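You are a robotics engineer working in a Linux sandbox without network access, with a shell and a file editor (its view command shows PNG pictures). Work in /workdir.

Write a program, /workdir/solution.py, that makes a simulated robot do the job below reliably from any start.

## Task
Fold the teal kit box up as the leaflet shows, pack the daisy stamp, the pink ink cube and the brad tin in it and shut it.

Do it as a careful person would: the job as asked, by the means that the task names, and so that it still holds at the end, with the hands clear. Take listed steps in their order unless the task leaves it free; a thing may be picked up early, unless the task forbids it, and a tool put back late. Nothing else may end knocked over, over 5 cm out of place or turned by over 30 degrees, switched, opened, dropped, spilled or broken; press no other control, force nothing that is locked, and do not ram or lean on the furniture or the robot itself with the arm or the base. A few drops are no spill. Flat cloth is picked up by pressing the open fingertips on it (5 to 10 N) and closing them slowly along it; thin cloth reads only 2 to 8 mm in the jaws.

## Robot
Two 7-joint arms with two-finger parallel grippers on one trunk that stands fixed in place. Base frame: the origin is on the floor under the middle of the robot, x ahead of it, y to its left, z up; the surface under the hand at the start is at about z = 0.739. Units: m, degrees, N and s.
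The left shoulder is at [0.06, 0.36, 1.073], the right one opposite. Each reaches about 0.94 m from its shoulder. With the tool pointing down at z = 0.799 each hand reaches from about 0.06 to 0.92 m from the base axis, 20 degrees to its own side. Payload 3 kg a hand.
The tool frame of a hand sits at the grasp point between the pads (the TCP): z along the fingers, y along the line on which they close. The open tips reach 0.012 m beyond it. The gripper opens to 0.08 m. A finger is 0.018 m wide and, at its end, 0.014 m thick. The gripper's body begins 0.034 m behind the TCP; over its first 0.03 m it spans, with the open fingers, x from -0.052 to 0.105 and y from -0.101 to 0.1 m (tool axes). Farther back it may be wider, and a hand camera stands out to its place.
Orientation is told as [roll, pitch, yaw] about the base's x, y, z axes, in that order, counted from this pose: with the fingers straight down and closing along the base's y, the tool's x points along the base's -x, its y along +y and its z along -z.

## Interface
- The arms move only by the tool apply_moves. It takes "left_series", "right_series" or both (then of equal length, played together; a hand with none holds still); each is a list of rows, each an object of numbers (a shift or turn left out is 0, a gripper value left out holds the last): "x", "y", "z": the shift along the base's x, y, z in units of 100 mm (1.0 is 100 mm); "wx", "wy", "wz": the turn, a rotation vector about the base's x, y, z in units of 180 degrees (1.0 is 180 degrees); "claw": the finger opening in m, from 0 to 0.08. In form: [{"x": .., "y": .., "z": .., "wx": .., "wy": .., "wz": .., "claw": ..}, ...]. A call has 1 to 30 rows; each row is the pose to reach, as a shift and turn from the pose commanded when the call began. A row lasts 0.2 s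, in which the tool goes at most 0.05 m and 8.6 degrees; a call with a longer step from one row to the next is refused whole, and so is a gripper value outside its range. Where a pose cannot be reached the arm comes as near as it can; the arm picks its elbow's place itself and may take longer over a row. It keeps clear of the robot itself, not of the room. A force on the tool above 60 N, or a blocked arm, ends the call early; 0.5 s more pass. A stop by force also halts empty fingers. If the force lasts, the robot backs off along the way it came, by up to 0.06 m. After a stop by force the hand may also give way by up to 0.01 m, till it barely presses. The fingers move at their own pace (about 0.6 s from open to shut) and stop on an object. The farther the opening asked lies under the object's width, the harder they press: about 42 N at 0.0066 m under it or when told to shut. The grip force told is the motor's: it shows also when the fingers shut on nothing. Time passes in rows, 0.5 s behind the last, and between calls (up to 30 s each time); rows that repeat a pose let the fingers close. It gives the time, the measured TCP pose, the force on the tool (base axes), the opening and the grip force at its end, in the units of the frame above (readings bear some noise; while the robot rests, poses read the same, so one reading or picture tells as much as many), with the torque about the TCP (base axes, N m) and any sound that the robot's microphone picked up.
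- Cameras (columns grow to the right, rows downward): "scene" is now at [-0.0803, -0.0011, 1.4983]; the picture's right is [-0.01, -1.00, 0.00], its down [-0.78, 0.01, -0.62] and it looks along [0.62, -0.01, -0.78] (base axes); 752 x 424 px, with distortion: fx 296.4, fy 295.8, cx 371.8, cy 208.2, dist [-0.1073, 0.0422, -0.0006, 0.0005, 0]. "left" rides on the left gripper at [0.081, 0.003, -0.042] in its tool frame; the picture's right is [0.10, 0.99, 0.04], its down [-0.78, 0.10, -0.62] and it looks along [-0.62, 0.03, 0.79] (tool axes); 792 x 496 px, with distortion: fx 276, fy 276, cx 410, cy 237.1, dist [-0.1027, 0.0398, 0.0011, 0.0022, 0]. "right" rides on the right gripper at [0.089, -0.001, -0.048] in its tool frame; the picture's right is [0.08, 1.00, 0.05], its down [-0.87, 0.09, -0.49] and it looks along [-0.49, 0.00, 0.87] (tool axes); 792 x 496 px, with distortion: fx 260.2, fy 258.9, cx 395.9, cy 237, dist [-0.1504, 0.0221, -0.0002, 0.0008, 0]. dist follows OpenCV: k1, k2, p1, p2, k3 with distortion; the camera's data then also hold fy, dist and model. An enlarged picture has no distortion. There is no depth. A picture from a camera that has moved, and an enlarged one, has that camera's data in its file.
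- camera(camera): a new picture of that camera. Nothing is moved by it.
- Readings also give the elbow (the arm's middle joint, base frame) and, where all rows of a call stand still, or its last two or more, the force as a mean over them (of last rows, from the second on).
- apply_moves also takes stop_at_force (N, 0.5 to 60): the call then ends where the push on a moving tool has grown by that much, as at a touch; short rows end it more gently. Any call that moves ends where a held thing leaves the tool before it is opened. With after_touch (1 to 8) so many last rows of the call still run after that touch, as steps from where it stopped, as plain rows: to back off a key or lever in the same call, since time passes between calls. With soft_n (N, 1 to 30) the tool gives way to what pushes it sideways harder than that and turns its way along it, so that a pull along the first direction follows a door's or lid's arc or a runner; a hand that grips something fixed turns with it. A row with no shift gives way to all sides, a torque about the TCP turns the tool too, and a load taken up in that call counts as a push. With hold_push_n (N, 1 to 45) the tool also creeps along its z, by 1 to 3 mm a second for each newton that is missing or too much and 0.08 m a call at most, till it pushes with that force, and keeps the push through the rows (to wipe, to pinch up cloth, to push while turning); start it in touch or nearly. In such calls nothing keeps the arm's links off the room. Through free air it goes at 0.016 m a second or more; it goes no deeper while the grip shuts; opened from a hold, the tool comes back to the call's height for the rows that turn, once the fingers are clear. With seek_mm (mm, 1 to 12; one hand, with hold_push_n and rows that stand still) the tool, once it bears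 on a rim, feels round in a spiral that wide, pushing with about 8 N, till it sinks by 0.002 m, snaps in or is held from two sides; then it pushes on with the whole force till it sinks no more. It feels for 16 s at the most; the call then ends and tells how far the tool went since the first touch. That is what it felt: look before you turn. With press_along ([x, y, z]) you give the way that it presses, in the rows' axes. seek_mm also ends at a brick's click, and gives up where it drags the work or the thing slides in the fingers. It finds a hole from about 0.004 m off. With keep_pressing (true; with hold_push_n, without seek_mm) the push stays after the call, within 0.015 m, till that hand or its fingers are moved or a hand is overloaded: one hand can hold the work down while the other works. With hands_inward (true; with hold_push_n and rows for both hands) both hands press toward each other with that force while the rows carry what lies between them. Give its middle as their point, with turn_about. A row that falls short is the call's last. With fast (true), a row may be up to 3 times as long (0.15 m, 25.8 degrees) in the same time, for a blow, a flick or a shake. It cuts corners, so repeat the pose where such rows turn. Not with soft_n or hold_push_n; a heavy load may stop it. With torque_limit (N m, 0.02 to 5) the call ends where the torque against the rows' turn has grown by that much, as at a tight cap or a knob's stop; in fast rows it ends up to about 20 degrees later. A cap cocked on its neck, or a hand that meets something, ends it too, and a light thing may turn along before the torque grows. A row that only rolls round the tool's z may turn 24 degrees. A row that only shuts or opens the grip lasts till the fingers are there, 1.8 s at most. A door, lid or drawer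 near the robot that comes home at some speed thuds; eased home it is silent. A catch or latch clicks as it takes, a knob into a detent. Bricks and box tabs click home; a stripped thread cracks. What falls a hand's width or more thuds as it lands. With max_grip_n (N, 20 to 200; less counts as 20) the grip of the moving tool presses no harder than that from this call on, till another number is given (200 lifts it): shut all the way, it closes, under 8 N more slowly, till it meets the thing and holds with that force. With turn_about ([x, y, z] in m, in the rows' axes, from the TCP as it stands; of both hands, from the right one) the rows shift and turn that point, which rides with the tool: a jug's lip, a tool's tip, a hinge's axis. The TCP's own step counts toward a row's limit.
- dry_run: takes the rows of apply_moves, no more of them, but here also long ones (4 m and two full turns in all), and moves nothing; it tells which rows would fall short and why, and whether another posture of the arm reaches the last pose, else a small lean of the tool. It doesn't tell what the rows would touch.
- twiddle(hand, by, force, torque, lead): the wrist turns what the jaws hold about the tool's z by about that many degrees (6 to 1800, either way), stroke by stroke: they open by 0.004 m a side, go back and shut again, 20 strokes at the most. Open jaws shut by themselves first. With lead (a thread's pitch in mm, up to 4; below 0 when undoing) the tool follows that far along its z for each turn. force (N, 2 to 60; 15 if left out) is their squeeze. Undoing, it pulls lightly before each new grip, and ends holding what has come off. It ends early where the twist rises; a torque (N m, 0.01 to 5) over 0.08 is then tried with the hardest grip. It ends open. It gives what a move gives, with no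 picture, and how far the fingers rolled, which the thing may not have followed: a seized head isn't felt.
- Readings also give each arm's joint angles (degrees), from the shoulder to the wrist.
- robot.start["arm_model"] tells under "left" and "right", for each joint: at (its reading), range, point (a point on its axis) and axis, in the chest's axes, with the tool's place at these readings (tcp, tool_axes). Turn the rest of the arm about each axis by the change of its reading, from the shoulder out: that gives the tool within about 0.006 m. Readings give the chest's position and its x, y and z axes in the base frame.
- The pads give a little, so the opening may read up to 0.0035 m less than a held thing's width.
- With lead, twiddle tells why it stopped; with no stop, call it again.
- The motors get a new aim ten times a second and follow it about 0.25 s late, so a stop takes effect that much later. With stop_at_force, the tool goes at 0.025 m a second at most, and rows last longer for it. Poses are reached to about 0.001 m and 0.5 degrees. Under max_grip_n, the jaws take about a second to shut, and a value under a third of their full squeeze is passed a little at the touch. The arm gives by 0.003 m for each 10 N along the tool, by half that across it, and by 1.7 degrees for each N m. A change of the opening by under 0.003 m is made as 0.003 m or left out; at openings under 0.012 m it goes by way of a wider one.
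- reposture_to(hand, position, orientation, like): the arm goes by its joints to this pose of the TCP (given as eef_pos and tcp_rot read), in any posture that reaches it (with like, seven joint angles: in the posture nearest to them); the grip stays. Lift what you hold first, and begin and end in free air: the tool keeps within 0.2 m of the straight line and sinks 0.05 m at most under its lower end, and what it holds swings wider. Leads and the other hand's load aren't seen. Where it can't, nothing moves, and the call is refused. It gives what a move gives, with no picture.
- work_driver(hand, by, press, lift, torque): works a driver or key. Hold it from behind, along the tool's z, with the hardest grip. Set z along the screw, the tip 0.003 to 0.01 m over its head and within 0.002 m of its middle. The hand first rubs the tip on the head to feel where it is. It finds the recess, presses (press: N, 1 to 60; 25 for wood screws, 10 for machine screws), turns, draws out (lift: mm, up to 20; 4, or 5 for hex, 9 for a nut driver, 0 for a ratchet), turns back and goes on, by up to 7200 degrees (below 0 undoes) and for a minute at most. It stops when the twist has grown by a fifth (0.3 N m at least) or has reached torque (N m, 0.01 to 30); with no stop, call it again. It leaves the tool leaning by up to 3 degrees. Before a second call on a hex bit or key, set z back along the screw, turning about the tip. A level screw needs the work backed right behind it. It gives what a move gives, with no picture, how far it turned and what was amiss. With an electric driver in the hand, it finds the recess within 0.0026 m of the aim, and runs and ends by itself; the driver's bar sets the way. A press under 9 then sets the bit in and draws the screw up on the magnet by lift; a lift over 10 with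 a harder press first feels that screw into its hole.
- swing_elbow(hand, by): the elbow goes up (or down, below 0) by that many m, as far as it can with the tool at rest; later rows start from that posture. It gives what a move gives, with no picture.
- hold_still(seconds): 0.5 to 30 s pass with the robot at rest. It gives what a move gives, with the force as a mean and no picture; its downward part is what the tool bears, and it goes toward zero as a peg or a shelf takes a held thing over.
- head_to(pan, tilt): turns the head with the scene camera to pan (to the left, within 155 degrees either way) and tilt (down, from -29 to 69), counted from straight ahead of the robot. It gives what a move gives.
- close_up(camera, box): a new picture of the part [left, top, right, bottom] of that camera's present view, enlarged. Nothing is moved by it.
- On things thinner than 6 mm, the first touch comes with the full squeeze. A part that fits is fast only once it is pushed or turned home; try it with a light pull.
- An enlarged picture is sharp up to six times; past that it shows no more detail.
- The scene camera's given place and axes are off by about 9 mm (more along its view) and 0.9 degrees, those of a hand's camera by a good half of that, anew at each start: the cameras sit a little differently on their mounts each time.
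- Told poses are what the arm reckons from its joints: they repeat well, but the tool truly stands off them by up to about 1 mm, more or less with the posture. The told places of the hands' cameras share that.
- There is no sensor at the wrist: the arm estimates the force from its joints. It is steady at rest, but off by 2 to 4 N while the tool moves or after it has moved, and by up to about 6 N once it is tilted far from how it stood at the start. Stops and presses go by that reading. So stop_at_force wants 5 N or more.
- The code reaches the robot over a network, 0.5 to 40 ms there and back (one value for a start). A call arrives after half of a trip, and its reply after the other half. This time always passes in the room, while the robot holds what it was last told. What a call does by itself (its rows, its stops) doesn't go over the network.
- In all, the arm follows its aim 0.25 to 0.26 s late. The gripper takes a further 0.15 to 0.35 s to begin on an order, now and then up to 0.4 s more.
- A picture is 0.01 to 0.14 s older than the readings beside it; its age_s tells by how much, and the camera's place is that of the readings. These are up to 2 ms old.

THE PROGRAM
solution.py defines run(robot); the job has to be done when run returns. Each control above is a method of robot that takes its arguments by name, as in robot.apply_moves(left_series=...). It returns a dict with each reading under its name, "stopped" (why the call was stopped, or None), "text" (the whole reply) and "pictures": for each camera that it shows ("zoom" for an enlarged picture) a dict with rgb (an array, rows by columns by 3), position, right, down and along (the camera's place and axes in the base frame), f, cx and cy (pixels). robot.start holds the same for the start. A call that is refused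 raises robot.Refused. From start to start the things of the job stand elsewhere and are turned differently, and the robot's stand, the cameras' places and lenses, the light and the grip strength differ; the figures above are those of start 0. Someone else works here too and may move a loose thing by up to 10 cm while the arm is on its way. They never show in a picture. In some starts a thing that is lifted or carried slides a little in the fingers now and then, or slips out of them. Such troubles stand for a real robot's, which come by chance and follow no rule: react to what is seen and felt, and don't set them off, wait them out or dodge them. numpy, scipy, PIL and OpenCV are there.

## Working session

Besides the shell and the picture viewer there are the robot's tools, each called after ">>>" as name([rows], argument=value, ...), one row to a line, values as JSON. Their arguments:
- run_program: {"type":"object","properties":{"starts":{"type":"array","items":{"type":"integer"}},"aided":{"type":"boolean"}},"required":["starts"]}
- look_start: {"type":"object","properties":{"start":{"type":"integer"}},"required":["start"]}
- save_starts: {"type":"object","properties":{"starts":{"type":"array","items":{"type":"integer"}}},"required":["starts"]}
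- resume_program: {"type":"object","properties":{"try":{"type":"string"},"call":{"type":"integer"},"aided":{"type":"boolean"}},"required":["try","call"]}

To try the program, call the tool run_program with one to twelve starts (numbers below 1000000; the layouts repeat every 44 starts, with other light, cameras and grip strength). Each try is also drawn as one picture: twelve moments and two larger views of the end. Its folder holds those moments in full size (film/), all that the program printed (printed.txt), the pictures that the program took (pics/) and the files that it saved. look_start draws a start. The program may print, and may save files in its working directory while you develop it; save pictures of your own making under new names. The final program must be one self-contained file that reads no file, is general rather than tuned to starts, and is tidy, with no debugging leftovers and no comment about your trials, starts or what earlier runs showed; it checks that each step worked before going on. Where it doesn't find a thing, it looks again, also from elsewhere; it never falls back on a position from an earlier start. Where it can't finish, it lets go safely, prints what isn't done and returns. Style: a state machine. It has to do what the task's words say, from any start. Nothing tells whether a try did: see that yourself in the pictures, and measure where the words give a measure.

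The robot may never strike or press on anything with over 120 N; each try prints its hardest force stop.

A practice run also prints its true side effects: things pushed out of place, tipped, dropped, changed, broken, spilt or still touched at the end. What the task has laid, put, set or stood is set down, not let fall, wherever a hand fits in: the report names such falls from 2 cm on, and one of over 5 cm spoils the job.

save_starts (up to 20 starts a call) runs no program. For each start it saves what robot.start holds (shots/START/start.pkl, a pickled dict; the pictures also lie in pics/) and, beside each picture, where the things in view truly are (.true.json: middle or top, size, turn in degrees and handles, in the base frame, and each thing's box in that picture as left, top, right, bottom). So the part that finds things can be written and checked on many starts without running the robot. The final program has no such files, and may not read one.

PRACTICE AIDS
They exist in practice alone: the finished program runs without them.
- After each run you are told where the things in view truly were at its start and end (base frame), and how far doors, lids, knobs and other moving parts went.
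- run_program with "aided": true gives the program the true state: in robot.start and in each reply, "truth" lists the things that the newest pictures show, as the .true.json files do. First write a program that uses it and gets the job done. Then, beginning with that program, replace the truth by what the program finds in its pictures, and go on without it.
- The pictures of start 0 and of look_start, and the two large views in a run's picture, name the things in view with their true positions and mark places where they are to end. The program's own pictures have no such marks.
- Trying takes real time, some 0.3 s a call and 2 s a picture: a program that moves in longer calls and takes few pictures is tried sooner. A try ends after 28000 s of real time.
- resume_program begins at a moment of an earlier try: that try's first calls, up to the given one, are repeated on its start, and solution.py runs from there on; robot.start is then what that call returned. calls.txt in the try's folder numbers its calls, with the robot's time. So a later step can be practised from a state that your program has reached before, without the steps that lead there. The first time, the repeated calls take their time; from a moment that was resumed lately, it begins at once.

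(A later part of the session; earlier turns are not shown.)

>>> run_program(starts=[0], aided=true)

```text
start 0: the program ran to its end; ended at 3 s after 8 calls; force stops 0; side effects: none; picture: runs/003_start0/film.png
truly, at the start (base frame, m): teal kit box middle [0.492, -0.189, 0.741], turned -45.0 degrees; daisy stamp middle [0.675, 0.104, 0.755], turned -36.0 degrees; teal kit box inside top [0.494, -0.188, 0.742], turned -45.0 degrees; pink ink cube middle [0.612, 0.163, 0.754], turned -105.0 degrees; brad tin middle [0.527, 0.157, 0.755], turned -147.0 degrees; teal kit box right front ear middle [0.502, -0.336, 0.741], turned to -0.0 degrees (shut 90.0, open 0.0); teal kit box right side middle [0.571, -0.267, 0.741], turned to 0.0 degrees (shut 90.0, open 0.0); teal kit box front wall middle [0.424, -0.257, 0.741], turned to -0.0 degrees (shut 90.0, open 0.0); teal kit box wall top middle [0.405, -0.277, 0.741], turned to -0.0 degrees (shut 90.0, open 0.0); teal kit box right back ear middle [0.638, -0.199, 0.741], turned to 0.0 degrees (shut 90.0, open 0.0); teal kit box inner wall middle [0.385, -0.296, 0.741], turned to -0.0 degrees (shut 90.0, open 0.0); kit goods board middle [0.607, 0.15, 0.742], turned -114.0 degrees; teal kit box back wall middle [0.56, -0.121, 0.741], turned to -0.0 degrees (shut 90.0, open 0.0); teal kit box left front ear middle [0.345, -0.18, 0.741], turned to -0.0 degrees (shut 90.0, open 0.0); teal kit box left side middle [0.414, -0.11, 0.741], turned to -0.0 degrees (shut 90.0, open 0.0); teal kit box right lid wing middle [0.698, -0.125, 0.741], turned to 0.0 degrees (shut 90.0, open 0.0)
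truly, at the end (base frame, m): teal kit box middle [0.492, -0.189, 0.741], turned -45.0 degrees; daisy stamp middle [0.675, 0.104, 0.755], turned -36.0 degrees; teal kit box inside top [0.494, -0.188, 0.742], turned -45.0 degrees; pink ink cube middle [0.612, 0.163, 0.754], turned -105.0 degrees; brad tin middle [0.527, 0.157, 0.755], turned -147.0 degrees; teal kit box back wall middle [0.56, -0.121, 0.741], turned to -0.0 degrees (shut 90.0, open 0.0); teal kit box right back ear middle [0.638, -0.199, 0.741], turned to 0.0 degrees (shut 90.0, open 0.0); teal kit box lid middle [0.624, -0.056, 0.741], turned to 0.0 degrees (shut 90.0, open 0.0); teal kit box right side middle [0.571, -0.267, 0.741], turned to 0.0 degrees (shut 90.0, open 0.0); teal kit box right lid wing middle [0.698, -0.125, 0.741], turned to 0.0 degrees (shut 90.0, open 0.0); kit goods board middle [0.607, 0.15, 0.742], turned -114.0 degrees; teal kit box left back ear middle [0.481, -0.043, 0.741], turned to 0.0 degrees (shut 90.0, open 0.0); teal kit box left lid wing middle [0.555, 0.017, 0.741], turned to 0.0 degrees (shut 90.0, open 0.0); teal kit box left side middle [0.414, -0.11, 0.741], turned to -0.0 degrees (shut 90.0, open 0.0); teal kit box lid flap middle [0.685, 0.005, 0.741], turned to 0.0 degrees (shut 90.0, open 0.0); teal kit box front wall middle [0.424, -0.257, 0.741], turned to -0.0 degrees (shut 90.0, open 0.0)
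truly, parts that move: teal kit box right front ear turns from 90 (shut) to 0 (open) degrees: -0 at the start, -0 to -0 on the way, -0 at the end; teal kit box right side turns from 90 (shut) to 0 (open) degrees: 0 at the start, 0 to 0 on the way, 0 at the end; teal kit box front wall turns from 90 (shut) to 0 (open) degrees: -0 at the start, -0 to -0 on the way, -0 at the end; teal kit box wall top turns from 90 (shut) to 0 (open) degrees: -0 at the start, -0 to -0 on the way, -0 at the end; teal kit box right back ear turns from 90 (shut) to 0 (open) degrees: 0 at the start, 0 to 0 on the way, 0 at the end; teal kit box inner wall turns from 90 (shut) to 0 (open) degrees: -0 at the start, -0 to -0 on the way, -0 at the end; teal kit box back wall turns from 90 (shut) to 0 (open) degrees: -0 at the start, -0 to -0 on the way, -0 at the end; teal kit box left front ear turns from 90 (shut) to 0 (open) degrees: -0 at the start, -0 to -0 on the way, -0 at the end
 "yaw": -147.0, "tilt": 0, "foot_top_z": [0.745, 0.765]}, {"name": "teal kit box back wall", "centre": [0.56, -0.121, 0.741], "moves": "turns", "axis": [0.71, -0.71, 0.0], "pivot": [0.543, -0.138, 0.741], "now": -0.0, "shut_open": [90.0, 0.0]}, {"name": "teal kit box right back ear", "centre": [0.638, -0.199, 0.741], "handles": [[0.65, -0.181, 0.741]], "moves": "turns", "axis": [0.71, -0.71, 0.0], "pivot": [0.62, -0.219, 0.741], "now": 0.0, "shut_open": [90.0, 0.0]}, {"name": "teal kit box lid", "centre": [0.624, -0.056, 0.741], "moves": "turns", "axis": [0.71, -0.71, 0.0], "pivot": [0.577, -0.103, 0.741], "now": 0.0, "shut_open": [90.0, 0.0]}, {"name": "teal kit box right side", "centre": [0.571, -0.267, 0.741], "moves": "turns", "axis": [-0.71, -0.71, 0.0], "pivot": [0.554, -0.25, 0.741], "now": 0.0, "shut_open":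 [90.0, 0.0]}, {"name": "teal kit box right lid wing", "centre": [0.698, -0.125, 0.741], "handles": [[0.716, -0.127, 0.741]], "moves": "turns", "axis": [-0.71, -0.71, 0.0], "pivot": [0.683, -0.114, 0.741], "now": 0.0, "shut_open": [90.0, 0.0]}, {"name": "kit goods board", "centre": [0.607, 0.15, 0.742], "size": [0.097, 0.233, 0.006], "yaw": -114.0, "tilt": 0, "foot_top_z": [0.739, 0.745]}, {"name": "teal kit box left back ear", "centre": [0.481, -0.043, 0.741], "handles": [[0.503, -0.035, 0.741]], "moves": "turns", "axis": [0.71, -0.71, 0.0], "pivot": [0.461, -0.062, 0.741], "now": 0.0, "shut_open": [90.0, 0.0]}, {"name": "teal kit box left lid wing", "centre": [0.555, 0.017, 0.741], "handles": [[0.553, 0.035, 0.741]], "moves": "turns", "axis": [0.71, 0.71, 0.0], "pivot": [0.566, 0.002, 0.741], "now": 0.0, "shut_open": [90.0, 0.0]}, {"name": "teal kit box left side", "centre": [0.414, -0.11, 0.741], "moves": "turns", "axis": [0.71, 0.71, 0.0], "pivot": [0.431, -0.128, 0.741], "now": -0.0, "shut_open": [90.0, 0.0]}, {"name": "teal kit box lid flap", "centre": [0.685, 0.005, 0.741], "handles": [[0.695, 0.014, 0.741]], "moves": "turns", "axis": [0.71, -0.71, 0.0], "pivot": [0.671, -0.009, 0.741], "now": 0.0, "shut_open": [90.0, 0.0]}, {"name": "teal kit box front wall", "centre": [0.424, -0.257, 0.741], "moves": "turns", "axis": [-0.71, 0.71, 0.0], "pivot": [0.442, -0.24, 0.741], "now": -0.0, "shut_open": [90.0, 0.0]}]
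dict_keys(['stopped', 'text', 'right hand would fall short', 'truth', 'pictures']) right hand would fall short: row 2 (row 2: the arm is stretched; short by 0.375 m and 101.0 degrees; no clear posture reaches the last pose from here)
```

```bash
cd /workdir && ls runs/003_start0 runs/003_start0/*/ && cut -c1-400 runs/003_start0/printed.txt | head -90; cat runs/003_start0/calls.txt | cut -c1-200
```

```text
runs/003_start0:
calls.txt
film
film.png
pics
printed.txt
solution.py

runs/003_start0/film/:
00_0s.png
01_0s.png
02_0s.png
03_0s.png
04_0s.png
05_0s.png
06_3s.png
07_3s.png
08_3s.png
09_3s.png
10_3s.png
11_3s.png

runs/003_start0/pics/:
000_left.json
000_left.png
000_right.json
000_right.png
000_scene.json
000_scene.png
001_zoom.json
001_zoom.png
002_zoom.json
002_zoom.png
003_zoom.json
003_zoom.png
004_zoom.json
004_zoom.png
005_zoom.json
005_zoom.png
dict_keys(['stopped', 'text', 'clock', 'left_eef_pos', 'left_tcp_rot', 'left_ft_force', 'left_torque', 'left_finger_gap', 'left_grip_force', 'left_joint angles', 'left_elbow', 'right_eef_pos', 'right_tcp_rot', 'right_ft_force', 'right_torque', 'right_finger_gap', 'right_grip_force', 'right_joint angles', 'right_elbow', 'chest position', 'chest axes', 'head pan, tilt', 'truth', 'pictures', 'arm_mod
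['Refused', 'start']
dict_keys(['stopped', 'text', '4.27 times; it has an f, cx and cy of its own', 'truth', 'pictures']) 4.27 times; it has an f, cx and cy of its own
zoom {'position': array([-8.0300e-02, -1.1000e-03,  1.4983e+00]), 'right': array([-0.0137, -0.9999,  0.    ]), 'down': array([-0.7812,  0.0107, -0.6241]), 'along': array([ 0.6241, -0.0086, -0.7813]), 'f': 1265.4, 'cx': 344.4, 'cy': 661.8, 'age_s': 0.119, 'rgb': (421, 752, 3)}
[{"name": "teal kit box", "centre": [0.492, -0.189, 0.741], "size": [0.173, 0.143, 0.003], "yaw": -45.0, "tilt": 0, "foot_top_z": [0.739, 0.742]}, {"name": "daisy stamp", "centre": [0.675, 0.104, 0.755], "size": [0.05, 0.038, 0.02], "yaw": -36.0, "tilt": 0, "foot_top_z": [0.745, 0.765]}, {"name": "teal kit box inside", "top": [0.494, -0.188, 0.742], "size": [0.146, 0.106], "yaw": -45.0}, {"name": 
dict_keys(['stopped', 'text', 'clock', 'left_eef_pos', 'left_tcp_rot', 'left_ft_force', 'left_torque', 'left_finger_gap', 'left_grip_force', 'left_joint angles', 'left_elbow', 'right_eef_pos', 'right_tcp_rot', 'right_ft_force', 'right_torque', 'right_finger_gap', 'right_grip_force', 'right_joint angles', 'right_elbow', "right joints allow a turn about the tool's z of", 'chest position', 'chest axe
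left_eef_pos: [0.6211, 0.2621, 1.0633]
left_tcp_rot: [0.0, 0.0, 0.1]
left_ft_force: [0.0, -0.2, 0.6]
left_torque: [0.12, -0.11, 0.03]
left_finger_gap: 0.0801
left_grip_force: 0.1
left_joint angles: [6.9, 4.2, 3.0, 114.5, -0.2, 61.3, 10.1]
left_elbow: [0.164, 0.3429, 1.3819]
right_eef_pos: [0.5866, -0.155, 1.0444]
right_tcp_rot: [-0.1, 0.1, -0.1]
right_ft_force: [0.9, -1.8, 0.3]
right_torque: [0.14, 0.15, -0.03]
right_finger_gap: 0.0801
right_grip_force: 0.0
right_joint angles: [9.7, 4.6, 11.8, 116.9, -1.2, 58.7, 22.2]
right_elbow: [0.1621, -0.3251, 1.3809]
right joints allow a turn about the tool's z of: [90.0, -230.0]
chest position: [-0.0002, -0.0001, 1.0729]
chest axes: [[1.0, 0.0001, 0.0001], [-0.0001, 1.0, 0.0002], [-0.0001, -0.0002, 1.0]]
head pan, tilt: [-0.8, 51.4] dict_keys([])
[{"name": "teal kit box", "centre": [0.492, -0.189, 0.741], "size": [0.173, 0.143, 0.003], "yaw": -45.0, "tilt": 0, "foot_top_z": [0.739, 0.742]}, {"name": "daisy stamp", "centre": [0.675, 0.104, 0.755], "size": [0.05, 0.038, 0.02], "yaw": -36.0, "tilt": 0, "foot_top_z": [0.745, 0.765]}, {"name": "teal kit box inside", "top": [0.494, -0.188, 0.742], "size": [0.146, 0.106], "yaw": -45.0}, {"name": 
dict_keys(['stopped', 'text', 'clock', 'left_eef_pos', 'left_tcp_rot', 'left_ft_force', 'left_mean force', 'left_torque', 'left_finger_gap', 'left_grip_force', 'left_joint angles', 'left_elbow', 'right_eef_pos', 'right_tcp_rot', 'right_ft_force', 'right_mean force', 'right_torque', 'right_finger_gap', 'right_grip_force', 'right_joint angles', 'right_elbow', 'chest position', 'chest axes', 'head pa
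left_eef_pos: [0.6212, 0.2626, 1.0631]
left_tcp_rot: [0.0, 0.0, 0.1]
left_ft_force: [-0.4, -0.3, 0.8]
left_mean force: [-0.27, -0.26, 0.89]
left_torque: [0.12, -0.16, 0.02]
left_finger_gap: 0.0801
left_grip_force: 0.0
left_joint angles: [6.9, 4.2, 3.0, 114.5, -0.2, 61.3, 10.1]
left_elbow: [0.164, 0.3429, 1.3819]
right_eef_pos: [0.5864, -0.1548, 1.0443]
right_tcp_rot: [0.0, 0.0, 0.0]
right_ft_force: [1.4, -1.5, 0.2]
right_mean force: [1.37, -1.56, 0.17]
right_torque: [0.09, 0.17, 0.01]
right_finger_gap: 0.0801
right_grip_force: 0.0
right_joint angles: [9.7, 4.5, 11.8, 117.1, -1.1, 58.5, 22.1]
right_elbow: [0.1609, -0.326, 1.382]
chest position: [-0.0001, 0.0001, 1.0729]
chest axes: [[1.0, 0.0, 0.0], [0.0, 1.0, 0.0], [0.0, 0.0, 1.0]]
head pan, tilt: [-0.8, 51.4] dict_keys([])
[{"name": "teal kit box", "centre": [0.492, -0.189, 0.741], "size": [0.173, 0.143, 0.003], "yaw": -45.0, "tilt": 0, "foot_top_z": [0.739, 0.742]}, {"name": "daisy stamp", "centre": [0.675, 0.104, 0.755], "size": [0.05, 0.038, 0.02], "yaw": -36.0, "tilt": 0, "foot_top_z": [0.745, 0.765]}, {"name": "teal kit box inside", "top": [0.494, -0.188, 0.742], "size": [0.146, 0.106], "yaw": -45.0}, {"name": 
dict_keys(['stopped', 'text', 'right hand would fall short', 'truth', 'pictures']) right hand would fall short: row 2 (row 2: the arm is stretched; short by 0.375 m and 101.0 degrees; no clear posture reaches the last pose from here)
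1 0.0 s close_up
2 0.1 s close_up
3 0.1 s close_up
4 0.1 s close_up
5 0.1 s close_up
6 1.6 s apply_moves
7 2.6 s hold_still
8 2.6 s dry_run
```

```bash
cd /workdir && python3 -c "
from PIL import Image
a=[Image.open(f'runs/003_start0/pics/00{i}_zoom.png') for i in (1,2,3,5)]
print([x.size for x in a])
im=Image.new('RGB',(1600,1000))
for i,x in enumerate(a): im.paste(x,((i%2)*800,(i//2)*500))
im.save('/tmp/a.png')
a[0].crop((100,0,650,421)).resize((1650,1263),Image.LANCZOS).save('/tmp/b.png')
"
```

```text
[(752, 421), (752, 421), (752, 421), (792, 498)]
```

View /tmp/a.png

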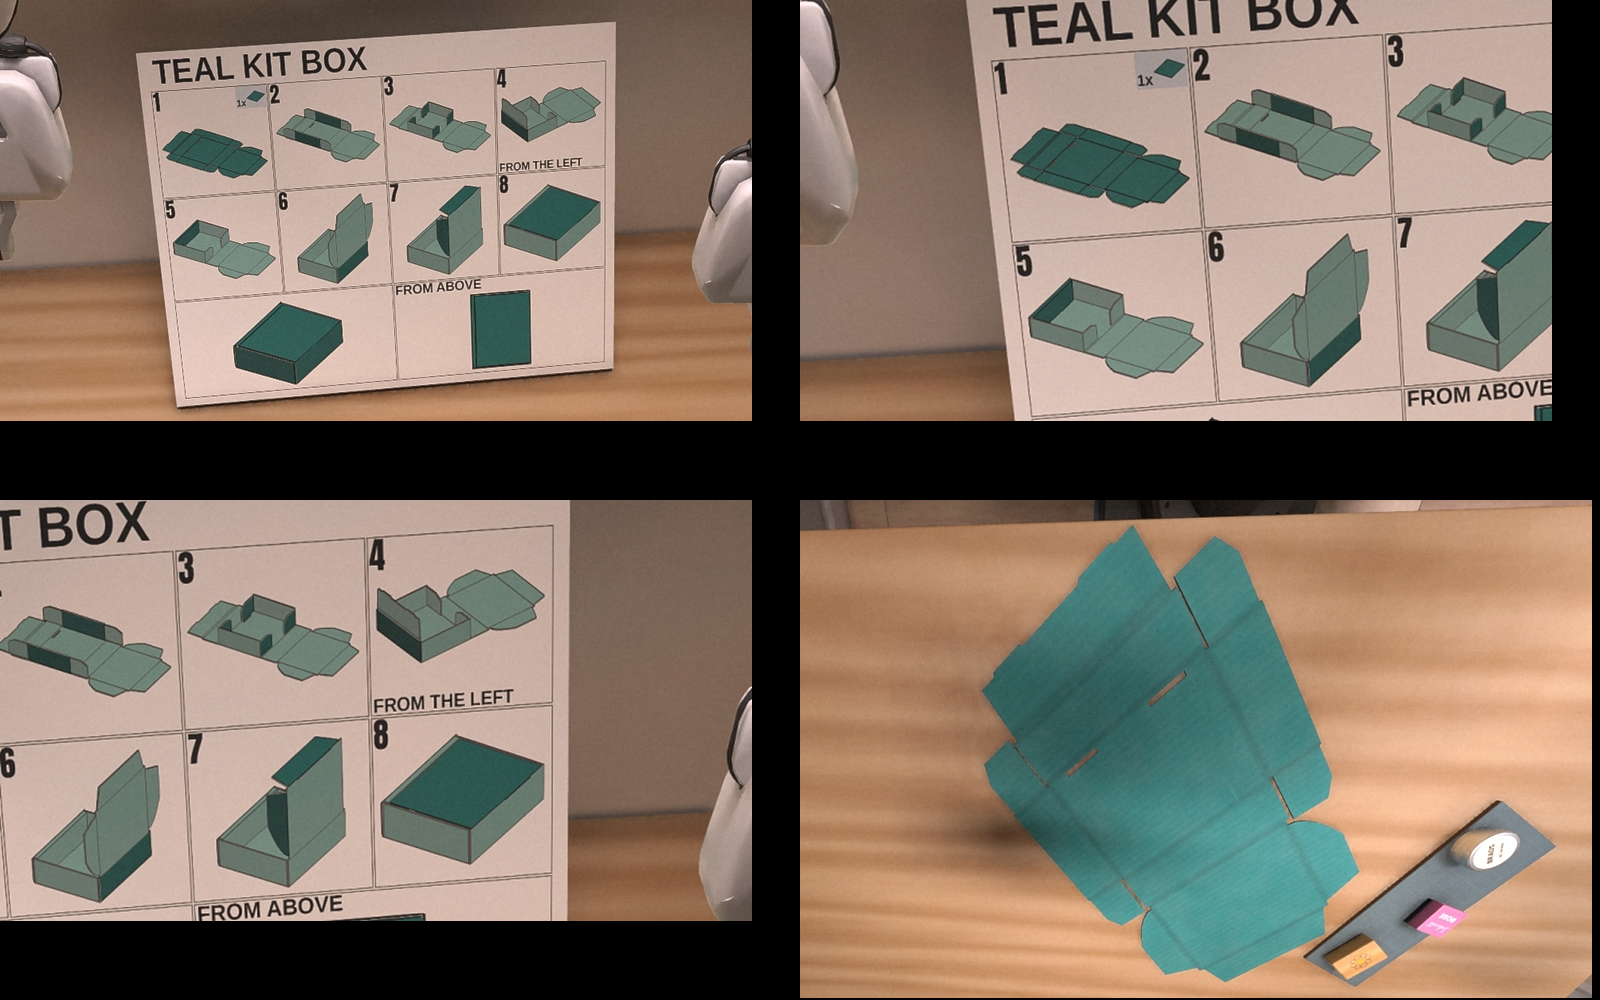

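```bash
cd /workdir && mkdir -p dev
cat > /tmp/g.py <<'E'
import json,numpy as np,collections
acc=collections.defaultdict(list)
for s in range(40):
    T={}
    for c in ['scene','left','right']:
        for t in json.load(open(f'shots/{s}/pics/000_{c}.true.json'))['things']: T[t['name']]=t
    b=T['teal kit box']
    # refine yaw
    if 'teal kit box right side' not in T or 'teal kit box left side' not in T: continue
    d=np.array(T['teal kit box right side']['centre'])-T['teal kit box left side']['centre']
    a=np.arctan2(d[1],d[0])
    R=np.array([[np.cos(a),-np.sin(a),0],[np.sin(a),np.cos(a),0],[0,0,1]])
    for n,t in T.items():
        if n.startswith('teal'):
            for k in ['centre','pivot','top']:
                if k in t: acc[n,k].append(R.T@(np.array(t[k])-b['centre']))
            if 'handles' in t: acc[n,'h'].append(R.T@(np.array(t['handles'][0])-b['centre']))
            if 'axis' in t: acc[n,'axis'].append(R.T@(np.array(t['axis']))/1000)
    if 'kit box leaflet' in T: print(T['kit box leaflet'])
for k in sorted(acc): print(k,np.round(np.mean(acc[k],0)*1000,1),np.round(np.std(acc[k],0)*1000,1),len(acc[k]))
E
python3 /tmp/g.py
cat > solution.py <<'E'
import numpy as np, json
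from PIL import Image
def run(robot):
    def go(h,p,o):
        r=robot.reposture_to(hand=h,position=p,orientation=o); print(r['text'][:0],r[h+'_eef_pos'],r[h+'_tcp_rot'],r[h+'_joint angles'],r['clock']); return r
    for p in ([0.48,-0.24,0.93],[0.58,-0.14,0.93],[0.68,-0.04,0.93]):
        go('right',p,[0,29,45])
        robot.camera(camera='right')
        robot.close_up(camera='right',box=[146,60,646,374])
    go('right',[0.5,-0.09,1.05],[90,0,0])
    go('left',[0.45,0.12,1.05],[0,0,0])
    robot.camera(camera='scene')
    robot.close_up(camera='scene',box=[250,60,500,200])
    robot.camera(camera='right')
    robot.close_up(camera='right',box=[146,60,646,374])
    go('right',[0.5,-0.3,1.05],[0,0,0])
    robot.head_to(pan=0,tilt=15)
    for o in ([0,0,0],[0,0,90],[0,0,-90]):
        go('left',[0.45,0.0,1.36],o)
        for c in (0.08,0.0):
            robot.apply_moves(left_series=[{'claw':c}])
            robot.close_up(camera='scene',box=[300,140,444,230])
        robot.close_up(camera='scene',box=[200,40,544,260])
E
```

```text
{'name': 'kit box leaflet', 'centre': [0.878, -0.18, 0.867], 'size': [0.42, 0.193, 0.265], 'yaw': -89.0, 'tilt': 0, 'foot_top_z': [0.734, 1.0], 'box': [192, 303, 520, 514]}
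('teal kit box', 'centre') [0. 0. 0.] [0. 0. 0.] 32
('teal kit box back wall', 'axis') [1. 0. 0.] [0. 0. 0.] 32
('teal kit box back wall', 'centre') [ 0.1 96.2  0. ] [0.4 0.3 0. ] 32
('teal kit box back wall', 'pivot') [ 0.  71.7  0. ] [0.4 0.5 0. ] 32
('teal kit box front wall', 'axis') [-1. -0.  0.] [0. 0. 0.] 29
('teal kit box front wall', 'centre') [ -0.  -96.3   0. ] [0.4 0.4 0. ] 29
('teal kit box front wall', 'pivot') [  0.  -71.6   0. ] [0.5 0.4 0. ] 29
('teal kit box inner wall', 'axis') [-1. -0.  0.] [0. 0. 0.] 15
('teal kit box inner wall', 'centre') [-1.000e-01 -1.516e+02  0.000e+00] [0.4 0.4 0. ] 15
('teal kit box inner wall', 'h') [-1.000e-01 -1.678e+02  0.000e+00] [0.5 0.4 0. ] 15
('teal kit box inner wall', 'pivot') [  -0.  -127.4    0. ] [0.4 0.3 0. ] 15
('teal kit box inside', 'top') [0.  1.7 1.4] [0.5 0.5 0.5] 32
('teal kit box left back ear', 'axis') [ 1. -0.  0.] [0. 0. 0.] 30
('teal kit box left back ear', 'centre') [-110.9   95.8    0. ] [0.5 0.5 0. ] 30
('teal kit box left back ear', 'h') [-101.   116.7    0. ] [0.5 0.5 0. ] 30
('teal kit box left back ear', 'pivot') [-111.6   68.3    0. ] [0.5 0.4 0. ] 30
('teal kit box left front ear', 'axis') [-1.  0.  0.] [0. 0. 0.] 16
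('teal kit box left front ear', 'centre') [-110.9  -97.4    0. ] [0.4 0.5 0. ] 16
('teal kit box left front ear', 'h') [-101.1 -120.1    0. ] [0.4 0.6 0. ] 16
('teal kit box left front ear', 'pivot') [-111.7  -68.     0. ] [0.4 0.5 0. ] 16
('teal kit box left lid wing', 'axis') [0. 1. 0.] [0. 0. 0.] 17
('teal kit box left lid wing', 'centre') [-100.4  190.4    0. ] [0.4 0.5 0. ] 17
('teal kit box left lid wing', 'h') [-114.9  201.8    0. ] [0.6 0.6 0. ] 17
('teal kit box left lid wing', 'pivot') [-81.7 187.3   0. ] [0.6 0.4 0. ] 17
('teal kit box left side', 'axis') [-0.  1.  0.] [0. 0. 0.] 32
('teal kit box left side', 'centre') [-111.2    0.     0. ] [0.4 0.3 0. ] 32
('teal kit box left side', 'pivot') [-86.5   0.    0. ] [0.5 0.5 0. ] 32
('teal kit box lid', 'axis') [1. 0. 0.] [0. 0. 0.] 24
('teal kit box lid', 'centre') [1.000e-01 1.872e+02 0.000e+00] [0.6 0.4 0. ] 24
('teal kit box lid', 'pivot') [1.000e-01 1.205e+02 0.000e+00] [0.5 0.4 0. ] 24
('teal kit box lid flap', 'axis') [ 1. -0.  0.] [0. 0. 0.] 10
('teal kit box lid flap', 'centre') [ -0.  273.7   0. ] [0.6 0.4 0. ] 10
('teal kit box lid flap', 'h') [1.000e-01 2.865e+02 0.000e+00] [0.5 0.4 0. ] 10
('teal kit box lid flap', 'pivot') [2.000e-01 2.535e+02 0.000e+00] [0.4 0.4 0. ] 10
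('teal kit box right back ear', 'axis') [1. 0. 0.] [0. 0. 0.] 29
('teal kit box right back ear', 'centre') [110.9  95.6   0. ] [0.4 0.4 0. ] 29
('teal kit box right back ear', 'h') [106.7 116.7   0. ] [0.5 0.4 0. ] 29
('teal kit box right back ear', 'pivot') [111.7  68.2   0. ] [0.5 0.5 0. ] 29
('teal kit box right front ear', 'axis') [-1.  0.  0.] [0. 0. 0.] 19
('teal kit box right front ear', 'centre') [111.  -97.6   0. ] [0.5 0.4 0. ] 19
('teal kit box right front ear', 'h') [ 106.7 -120.4    0. ] [0.4 0.5 0. ] 19
('teal kit box right front ear', 'pivot') [111.7 -68.3   0. ] [0.4 0.4 0. ] 19
('teal kit box right lid wing', 'axis') [ 0. -1.  0.] [0. 0. 0.] 21
('teal kit box right lid wing', 'centre') [100.6 190.3   0. ] [0.5 0.4 0. ] 21
('teal kit box right lid wing', 'h') [114.9 201.7   0. ] [0.6 0.4 0. ] 21
('teal kit box right lid wing', 'pivot') [ 81.9 187.3   0. ] [0.5 0.5 0. ] 21
('teal kit box right side', 'axis') [ 0. -1.  0.] [0. 0. 0.] 32
('teal kit box right side', 'centre') [111.2   0.    0. ] [0.5 0.3 0. ] 32
('teal kit box right side', 'pivot') [86.6  0.1  0. ] [0.4 0.4 0. ] 32
('teal kit box wall top', 'axis') [-1. -0.  0.] [0. 0. 0.] 20
('teal kit box wall top', 'centre') [ 1.000e-01 -1.242e+02  0.000e+00] [0.4 0.3 0. ] 20
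('teal kit box wall top', 'pivot') [-1.000e-01 -1.207e+02  0.000e+00] [0.3 0.5 0. ] 20
```

>>> run_program(starts=[0])

```text
start 0: the program ran to its end; ended at 33 s after 35 calls; force stops 0; side effects: none; picture: runs/004_start0/film.png
truly, at the start (base frame, m): teal kit box middle [0.492, -0.189, 0.741], turned -45.0 degrees; daisy stamp middle [0.675, 0.104, 0.755], turned -36.0 degrees; teal kit box inside top [0.494, -0.188, 0.742], turned -45.0 degrees; pink ink cube middle [0.612, 0.163, 0.754], turned -105.0 degrees; brad tin middle [0.527, 0.157, 0.755], turned -147.0 degrees; teal kit box right front ear middle [0.502, -0.336, 0.741], turned to -0.0 degrees (shut 90.0, open 0.0); teal kit box right side middle [0.571, -0.267, 0.741], turned to 0.0 degrees (shut 90.0, open 0.0); teal kit box front wall middle [0.424, -0.257, 0.741], turned to -0.0 degrees (shut 90.0, open 0.0); teal kit box wall top middle [0.405, -0.277, 0.741], turned to -0.0 degrees (shut 90.0, open 0.0); teal kit box right back ear middle [0.638, -0.199, 0.741], turned to 0.0 degrees (shut 90.0, open 0.0); teal kit box inner wall middle [0.385, -0.296, 0.741], turned to -0.0 degrees (shut 90.0, open 0.0); kit goods board middle [0.607, 0.15, 0.742], turned -114.0 degrees; teal kit box back wall middle [0.56, -0.121, 0.741], turned to -0.0 degrees (shut 90.0, open 0.0); teal kit box left front ear middle [0.345, -0.18, 0.741], turned to -0.0 degrees (shut 90.0, open 0.0); teal kit box left side middle [0.414, -0.11, 0.741], turned to -0.0 degrees (shut 90.0, open 0.0); teal kit box right lid wing middle [0.698, -0.125, 0.741], turned to 0.0 degrees (shut 90.0, open 0.0)
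truly, at the end (base frame, m): teal kit box middle [0.492, -0.189, 0.741], turned -45.0 degrees; daisy stamp middle [0.675, 0.104, 0.755], turned -36.0 degrees; teal kit box inside top [0.494, -0.188, 0.742], turned -45.0 degrees; pink ink cube middle [0.612, 0.163, 0.754], turned -105.0 degrees; brad tin middle [0.527, 0.157, 0.755], turned -147.0 degrees; teal kit box right front ear middle [0.502, -0.336, 0.741], turned to -0.0 degrees (shut 90.0, open 0.0); teal kit box right side middle [0.571, -0.267, 0.741], turned to 0.0 degrees (shut 90.0, open 0.0); teal kit box front wall middle [0.424, -0.257, 0.741], turned to -0.0 degrees (shut 90.0, open 0.0); teal kit box wall top middle [0.405, -0.277, 0.741], turned to -0.0 degrees (shut 90.0, open 0.0); teal kit box inner wall middle [0.385, -0.296, 0.741], turned to -0.0 degrees (shut 90.0, open 0.0); teal kit box right back ear middle [0.638, -0.199, 0.741], turned to 0.0 degrees (shut 90.0, open 0.0); teal kit box back wall middle [0.56, -0.121, 0.741], turned to -0.0 degrees (shut 90.0, open 0.0); teal kit box left front ear middle [0.345, -0.18, 0.741], turned to -0.0 degrees (shut 90.0, open 0.0); teal kit box left side middle [0.414, -0.11, 0.741], turned to -0.0 degrees (shut 90.0, open 0.0); teal kit box left back ear middle [0.481, -0.043, 0.741], turned to 0.0 degrees (shut 90.0, open 0.0); teal kit box right lid wing middle [0.698, -0.125, 0.741], turned to 0.0 degrees (shut 90.0, open 0.0)
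truly, parts that move: teal kit box right front ear turns from 90 (shut) to 0 (open) degrees: -0 at the start, -0 to -0 on the way, -0 at the end; teal kit box right side turns from 90 (shut) to 0 (open) degrees: 0 at the start, 0 to 0 on the way, 0 at the end; teal kit box front wall turns from 90 (shut) to 0 (open) degrees: -0 at the start, -0 to -0 on the way, -0 at the end; teal kit box wall top turns from 90 (shut) to 0 (open) degrees: -0 at the start, -0 to -0 on the way, -0 at the end; teal kit box right back ear turns from 90 (shut) to 0 (open) degrees: 0 at the start, 0 to 0 on the way, 0 at the end; teal kit box inner wall turns from 90 (shut) to 0 (open) degrees: -0 at the start, -0 to -0 on the way, -0 at the end; teal kit box back wall turns from 90 (shut) to 0 (open) degrees: -0 at the start, -0 to -0 on the way, -0 at the end; teal kit box left front ear turns from 90 (shut) to 0 (open) degrees: -0 at the start, -0 to -0 on the way, -0 at the end
 [0.4799, -0.2398, 0.9301] [-0.1, 29.0, 45.4] [10.0, 8.1, 10.9, 128.7, -13.9, 70.8, -16.5] 1.3
 [0.5801, -0.1404, 0.9298] [0.2, 29.2, 44.9] [29.8, 28.5, -4.5, 97.8, -7.2, 81.7, -16.7] 2.9
 [0.6789, -0.0402, 0.9302] [-0.2, 28.9, 44.8] [31.9, 66.1, -6.3, 32.4, -2.7, 109.3, -17.2] 5.5
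 [0.4998, -0.0902, 1.0499] [90.0, -0.2, 0.1] [9.3, 3.5, -0.2, 140.5, 97.3, 84.7, -54.5] 9.3
 [0.4493, 0.12, 1.0506] [0.1, -0.2, 0.1] [26.3, -14.2, 5.2, 137.5, 1.4, 56.5, 30.7] 10.7
 [0.4999, -0.3006, 1.0495] [-0.1, 0.1, 0.0] [-54.9, -31.8, 58.0, 138.2, 29.8, 63.4, -15.7] 13.1
 [0.4495, 0.0002, 1.3608] [-0.1, -0.3, 0.1] [30.4, 2.0, 12.8, 72.7, -0.6, 105.1, 43.2] 17.1
 [0.4496, -0.0001, 1.3594] [0.1, 0.2, 89.9] [-64.1, -21.4, 84.5, 71.9, 22.8, 108.8, 117.7] 22.8
 [0.4498, -0.0002, 1.3602] [0.0, 0.1, -90.0] [19.9, 2.4, 23.8, 72.3, -1.1, 105.5, -46.5] 30.2
```

```bash
cd /workdir && ls runs/004_start0/pics | grep png | tr '\n' ' ' && cat > dev/u.py <<'E'
import json,numpy as np,cv2,glob,pickle
from PIL import Image
def load(p):
    d=json.load(open(p[:-4]+'.json')); d={k:(np.array(v) if isinstance(v,list) else v) for k,v in d.items()}
    d['rgb']=np.array(Image.open(p).convert('RGB')); return d
def proj(c,P):
    P=np.asarray(P,float)-c['position']
    z=P@c['along']; x=P@c['right']/z; y=P@c['down']/z
    if 'dist' in c:
        k1,k2,p1,p2,k3=c['dist']; r=x*x+y*y; s=1+k1*r+k2*r*r+k3*r**3
        x,y=x*s+2*p1*x*y+p2*(r+2*x*x),y*s+p1*(r+2*y*y)+2*p2*x*y
    return np.stack([c['cx']+c['f']*x,c['cy']+c.get('fy',c['f'])*y],-1)
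def montage(files,out,cols=2,w=800):
    ims=[Image.open(f).convert('RGB') if isinstance(f,str) else Image.fromarray(f) for f in files]
    ims=[i.resize((w,int(i.height*w/i.width)),Image.LANCZOS) for i in ims]
    h=max(i.height for i in ims)
    m=Image.new('RGB',(cols*w,h*((len(ims)+cols-1)//cols)))
    for k,i in enumerate(ims): m.paste(i,((k%cols)*w,(k//cols)*h))
    m.save(out)
E
cat > /tmp/o.py <<'E'
import sys; sys.path.insert(0,'dev')
from u import *
fs=sorted(glob.glob('runs/004_start0/pics/*zoom.png'))
a=np.radians(-45);R=np.array([[np.cos(a),-np.sin(a),0],[np.sin(a),np.cos(a),0],[0,0,1]])
S=3.5
X,Y=np.meshgrid(np.arange(-150,150,1/S),np.arange(-195,310,1/S),indexing='ij')
P=np.stack([X,Y,0*X],-1)/1000@R.T+[0.492,-0.189,0.742]
out=np.zeros(X.shape+(3,),np.uint8)
for f,(lo,hi) in zip(fs[:3],[(-200,-40),(-40,110),(110,320)]):
    c=load(f);uv=proj(c,P).astype(np.float32)
    o=cv2.remap(c['rgb'],uv[...,0],uv[...,1],cv2.INTER_CUBIC)
    m=(Y>=lo)&(Y<hi); out[m]=o[m]
for x in range(-140,150,20): cv2.line(out,(0,int((x+150)*S)),(12,int((x+150)*S)),(255,255,255));cv2.putText(out,str(x),(14,int((x+150)*S)+4),0,.4,(255,255,255))
for y in range(-180,310,20): cv2.line(out,(int((y+195)*S),0),(int((y+195)*S),12),(255,255,255));cv2.putText(out,str(y),(int((y+195)*S)-10,24),0,.4,(255,255,255))
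Image.fromarray(out).save('/tmp/a.png')
montage(fs[3:],'/tmp/b.png',3,650)
E
python3 /tmp/o.py
```

```text
000_left.png 000_right.png 000_scene.png 002_right.png 003_zoom.png 005_right.png 006_zoom.png 009_right.png 010_zoom.png 014_scene.png 015_zoom.png 016_right.png 017_zoom.png 023_zoom.png 025_zoom.png 026_zoom.png 030_zoom.png 032_zoom.png 033_zoom.png 037_zoom.png 039_zoom.png 040_zoom.png 
```

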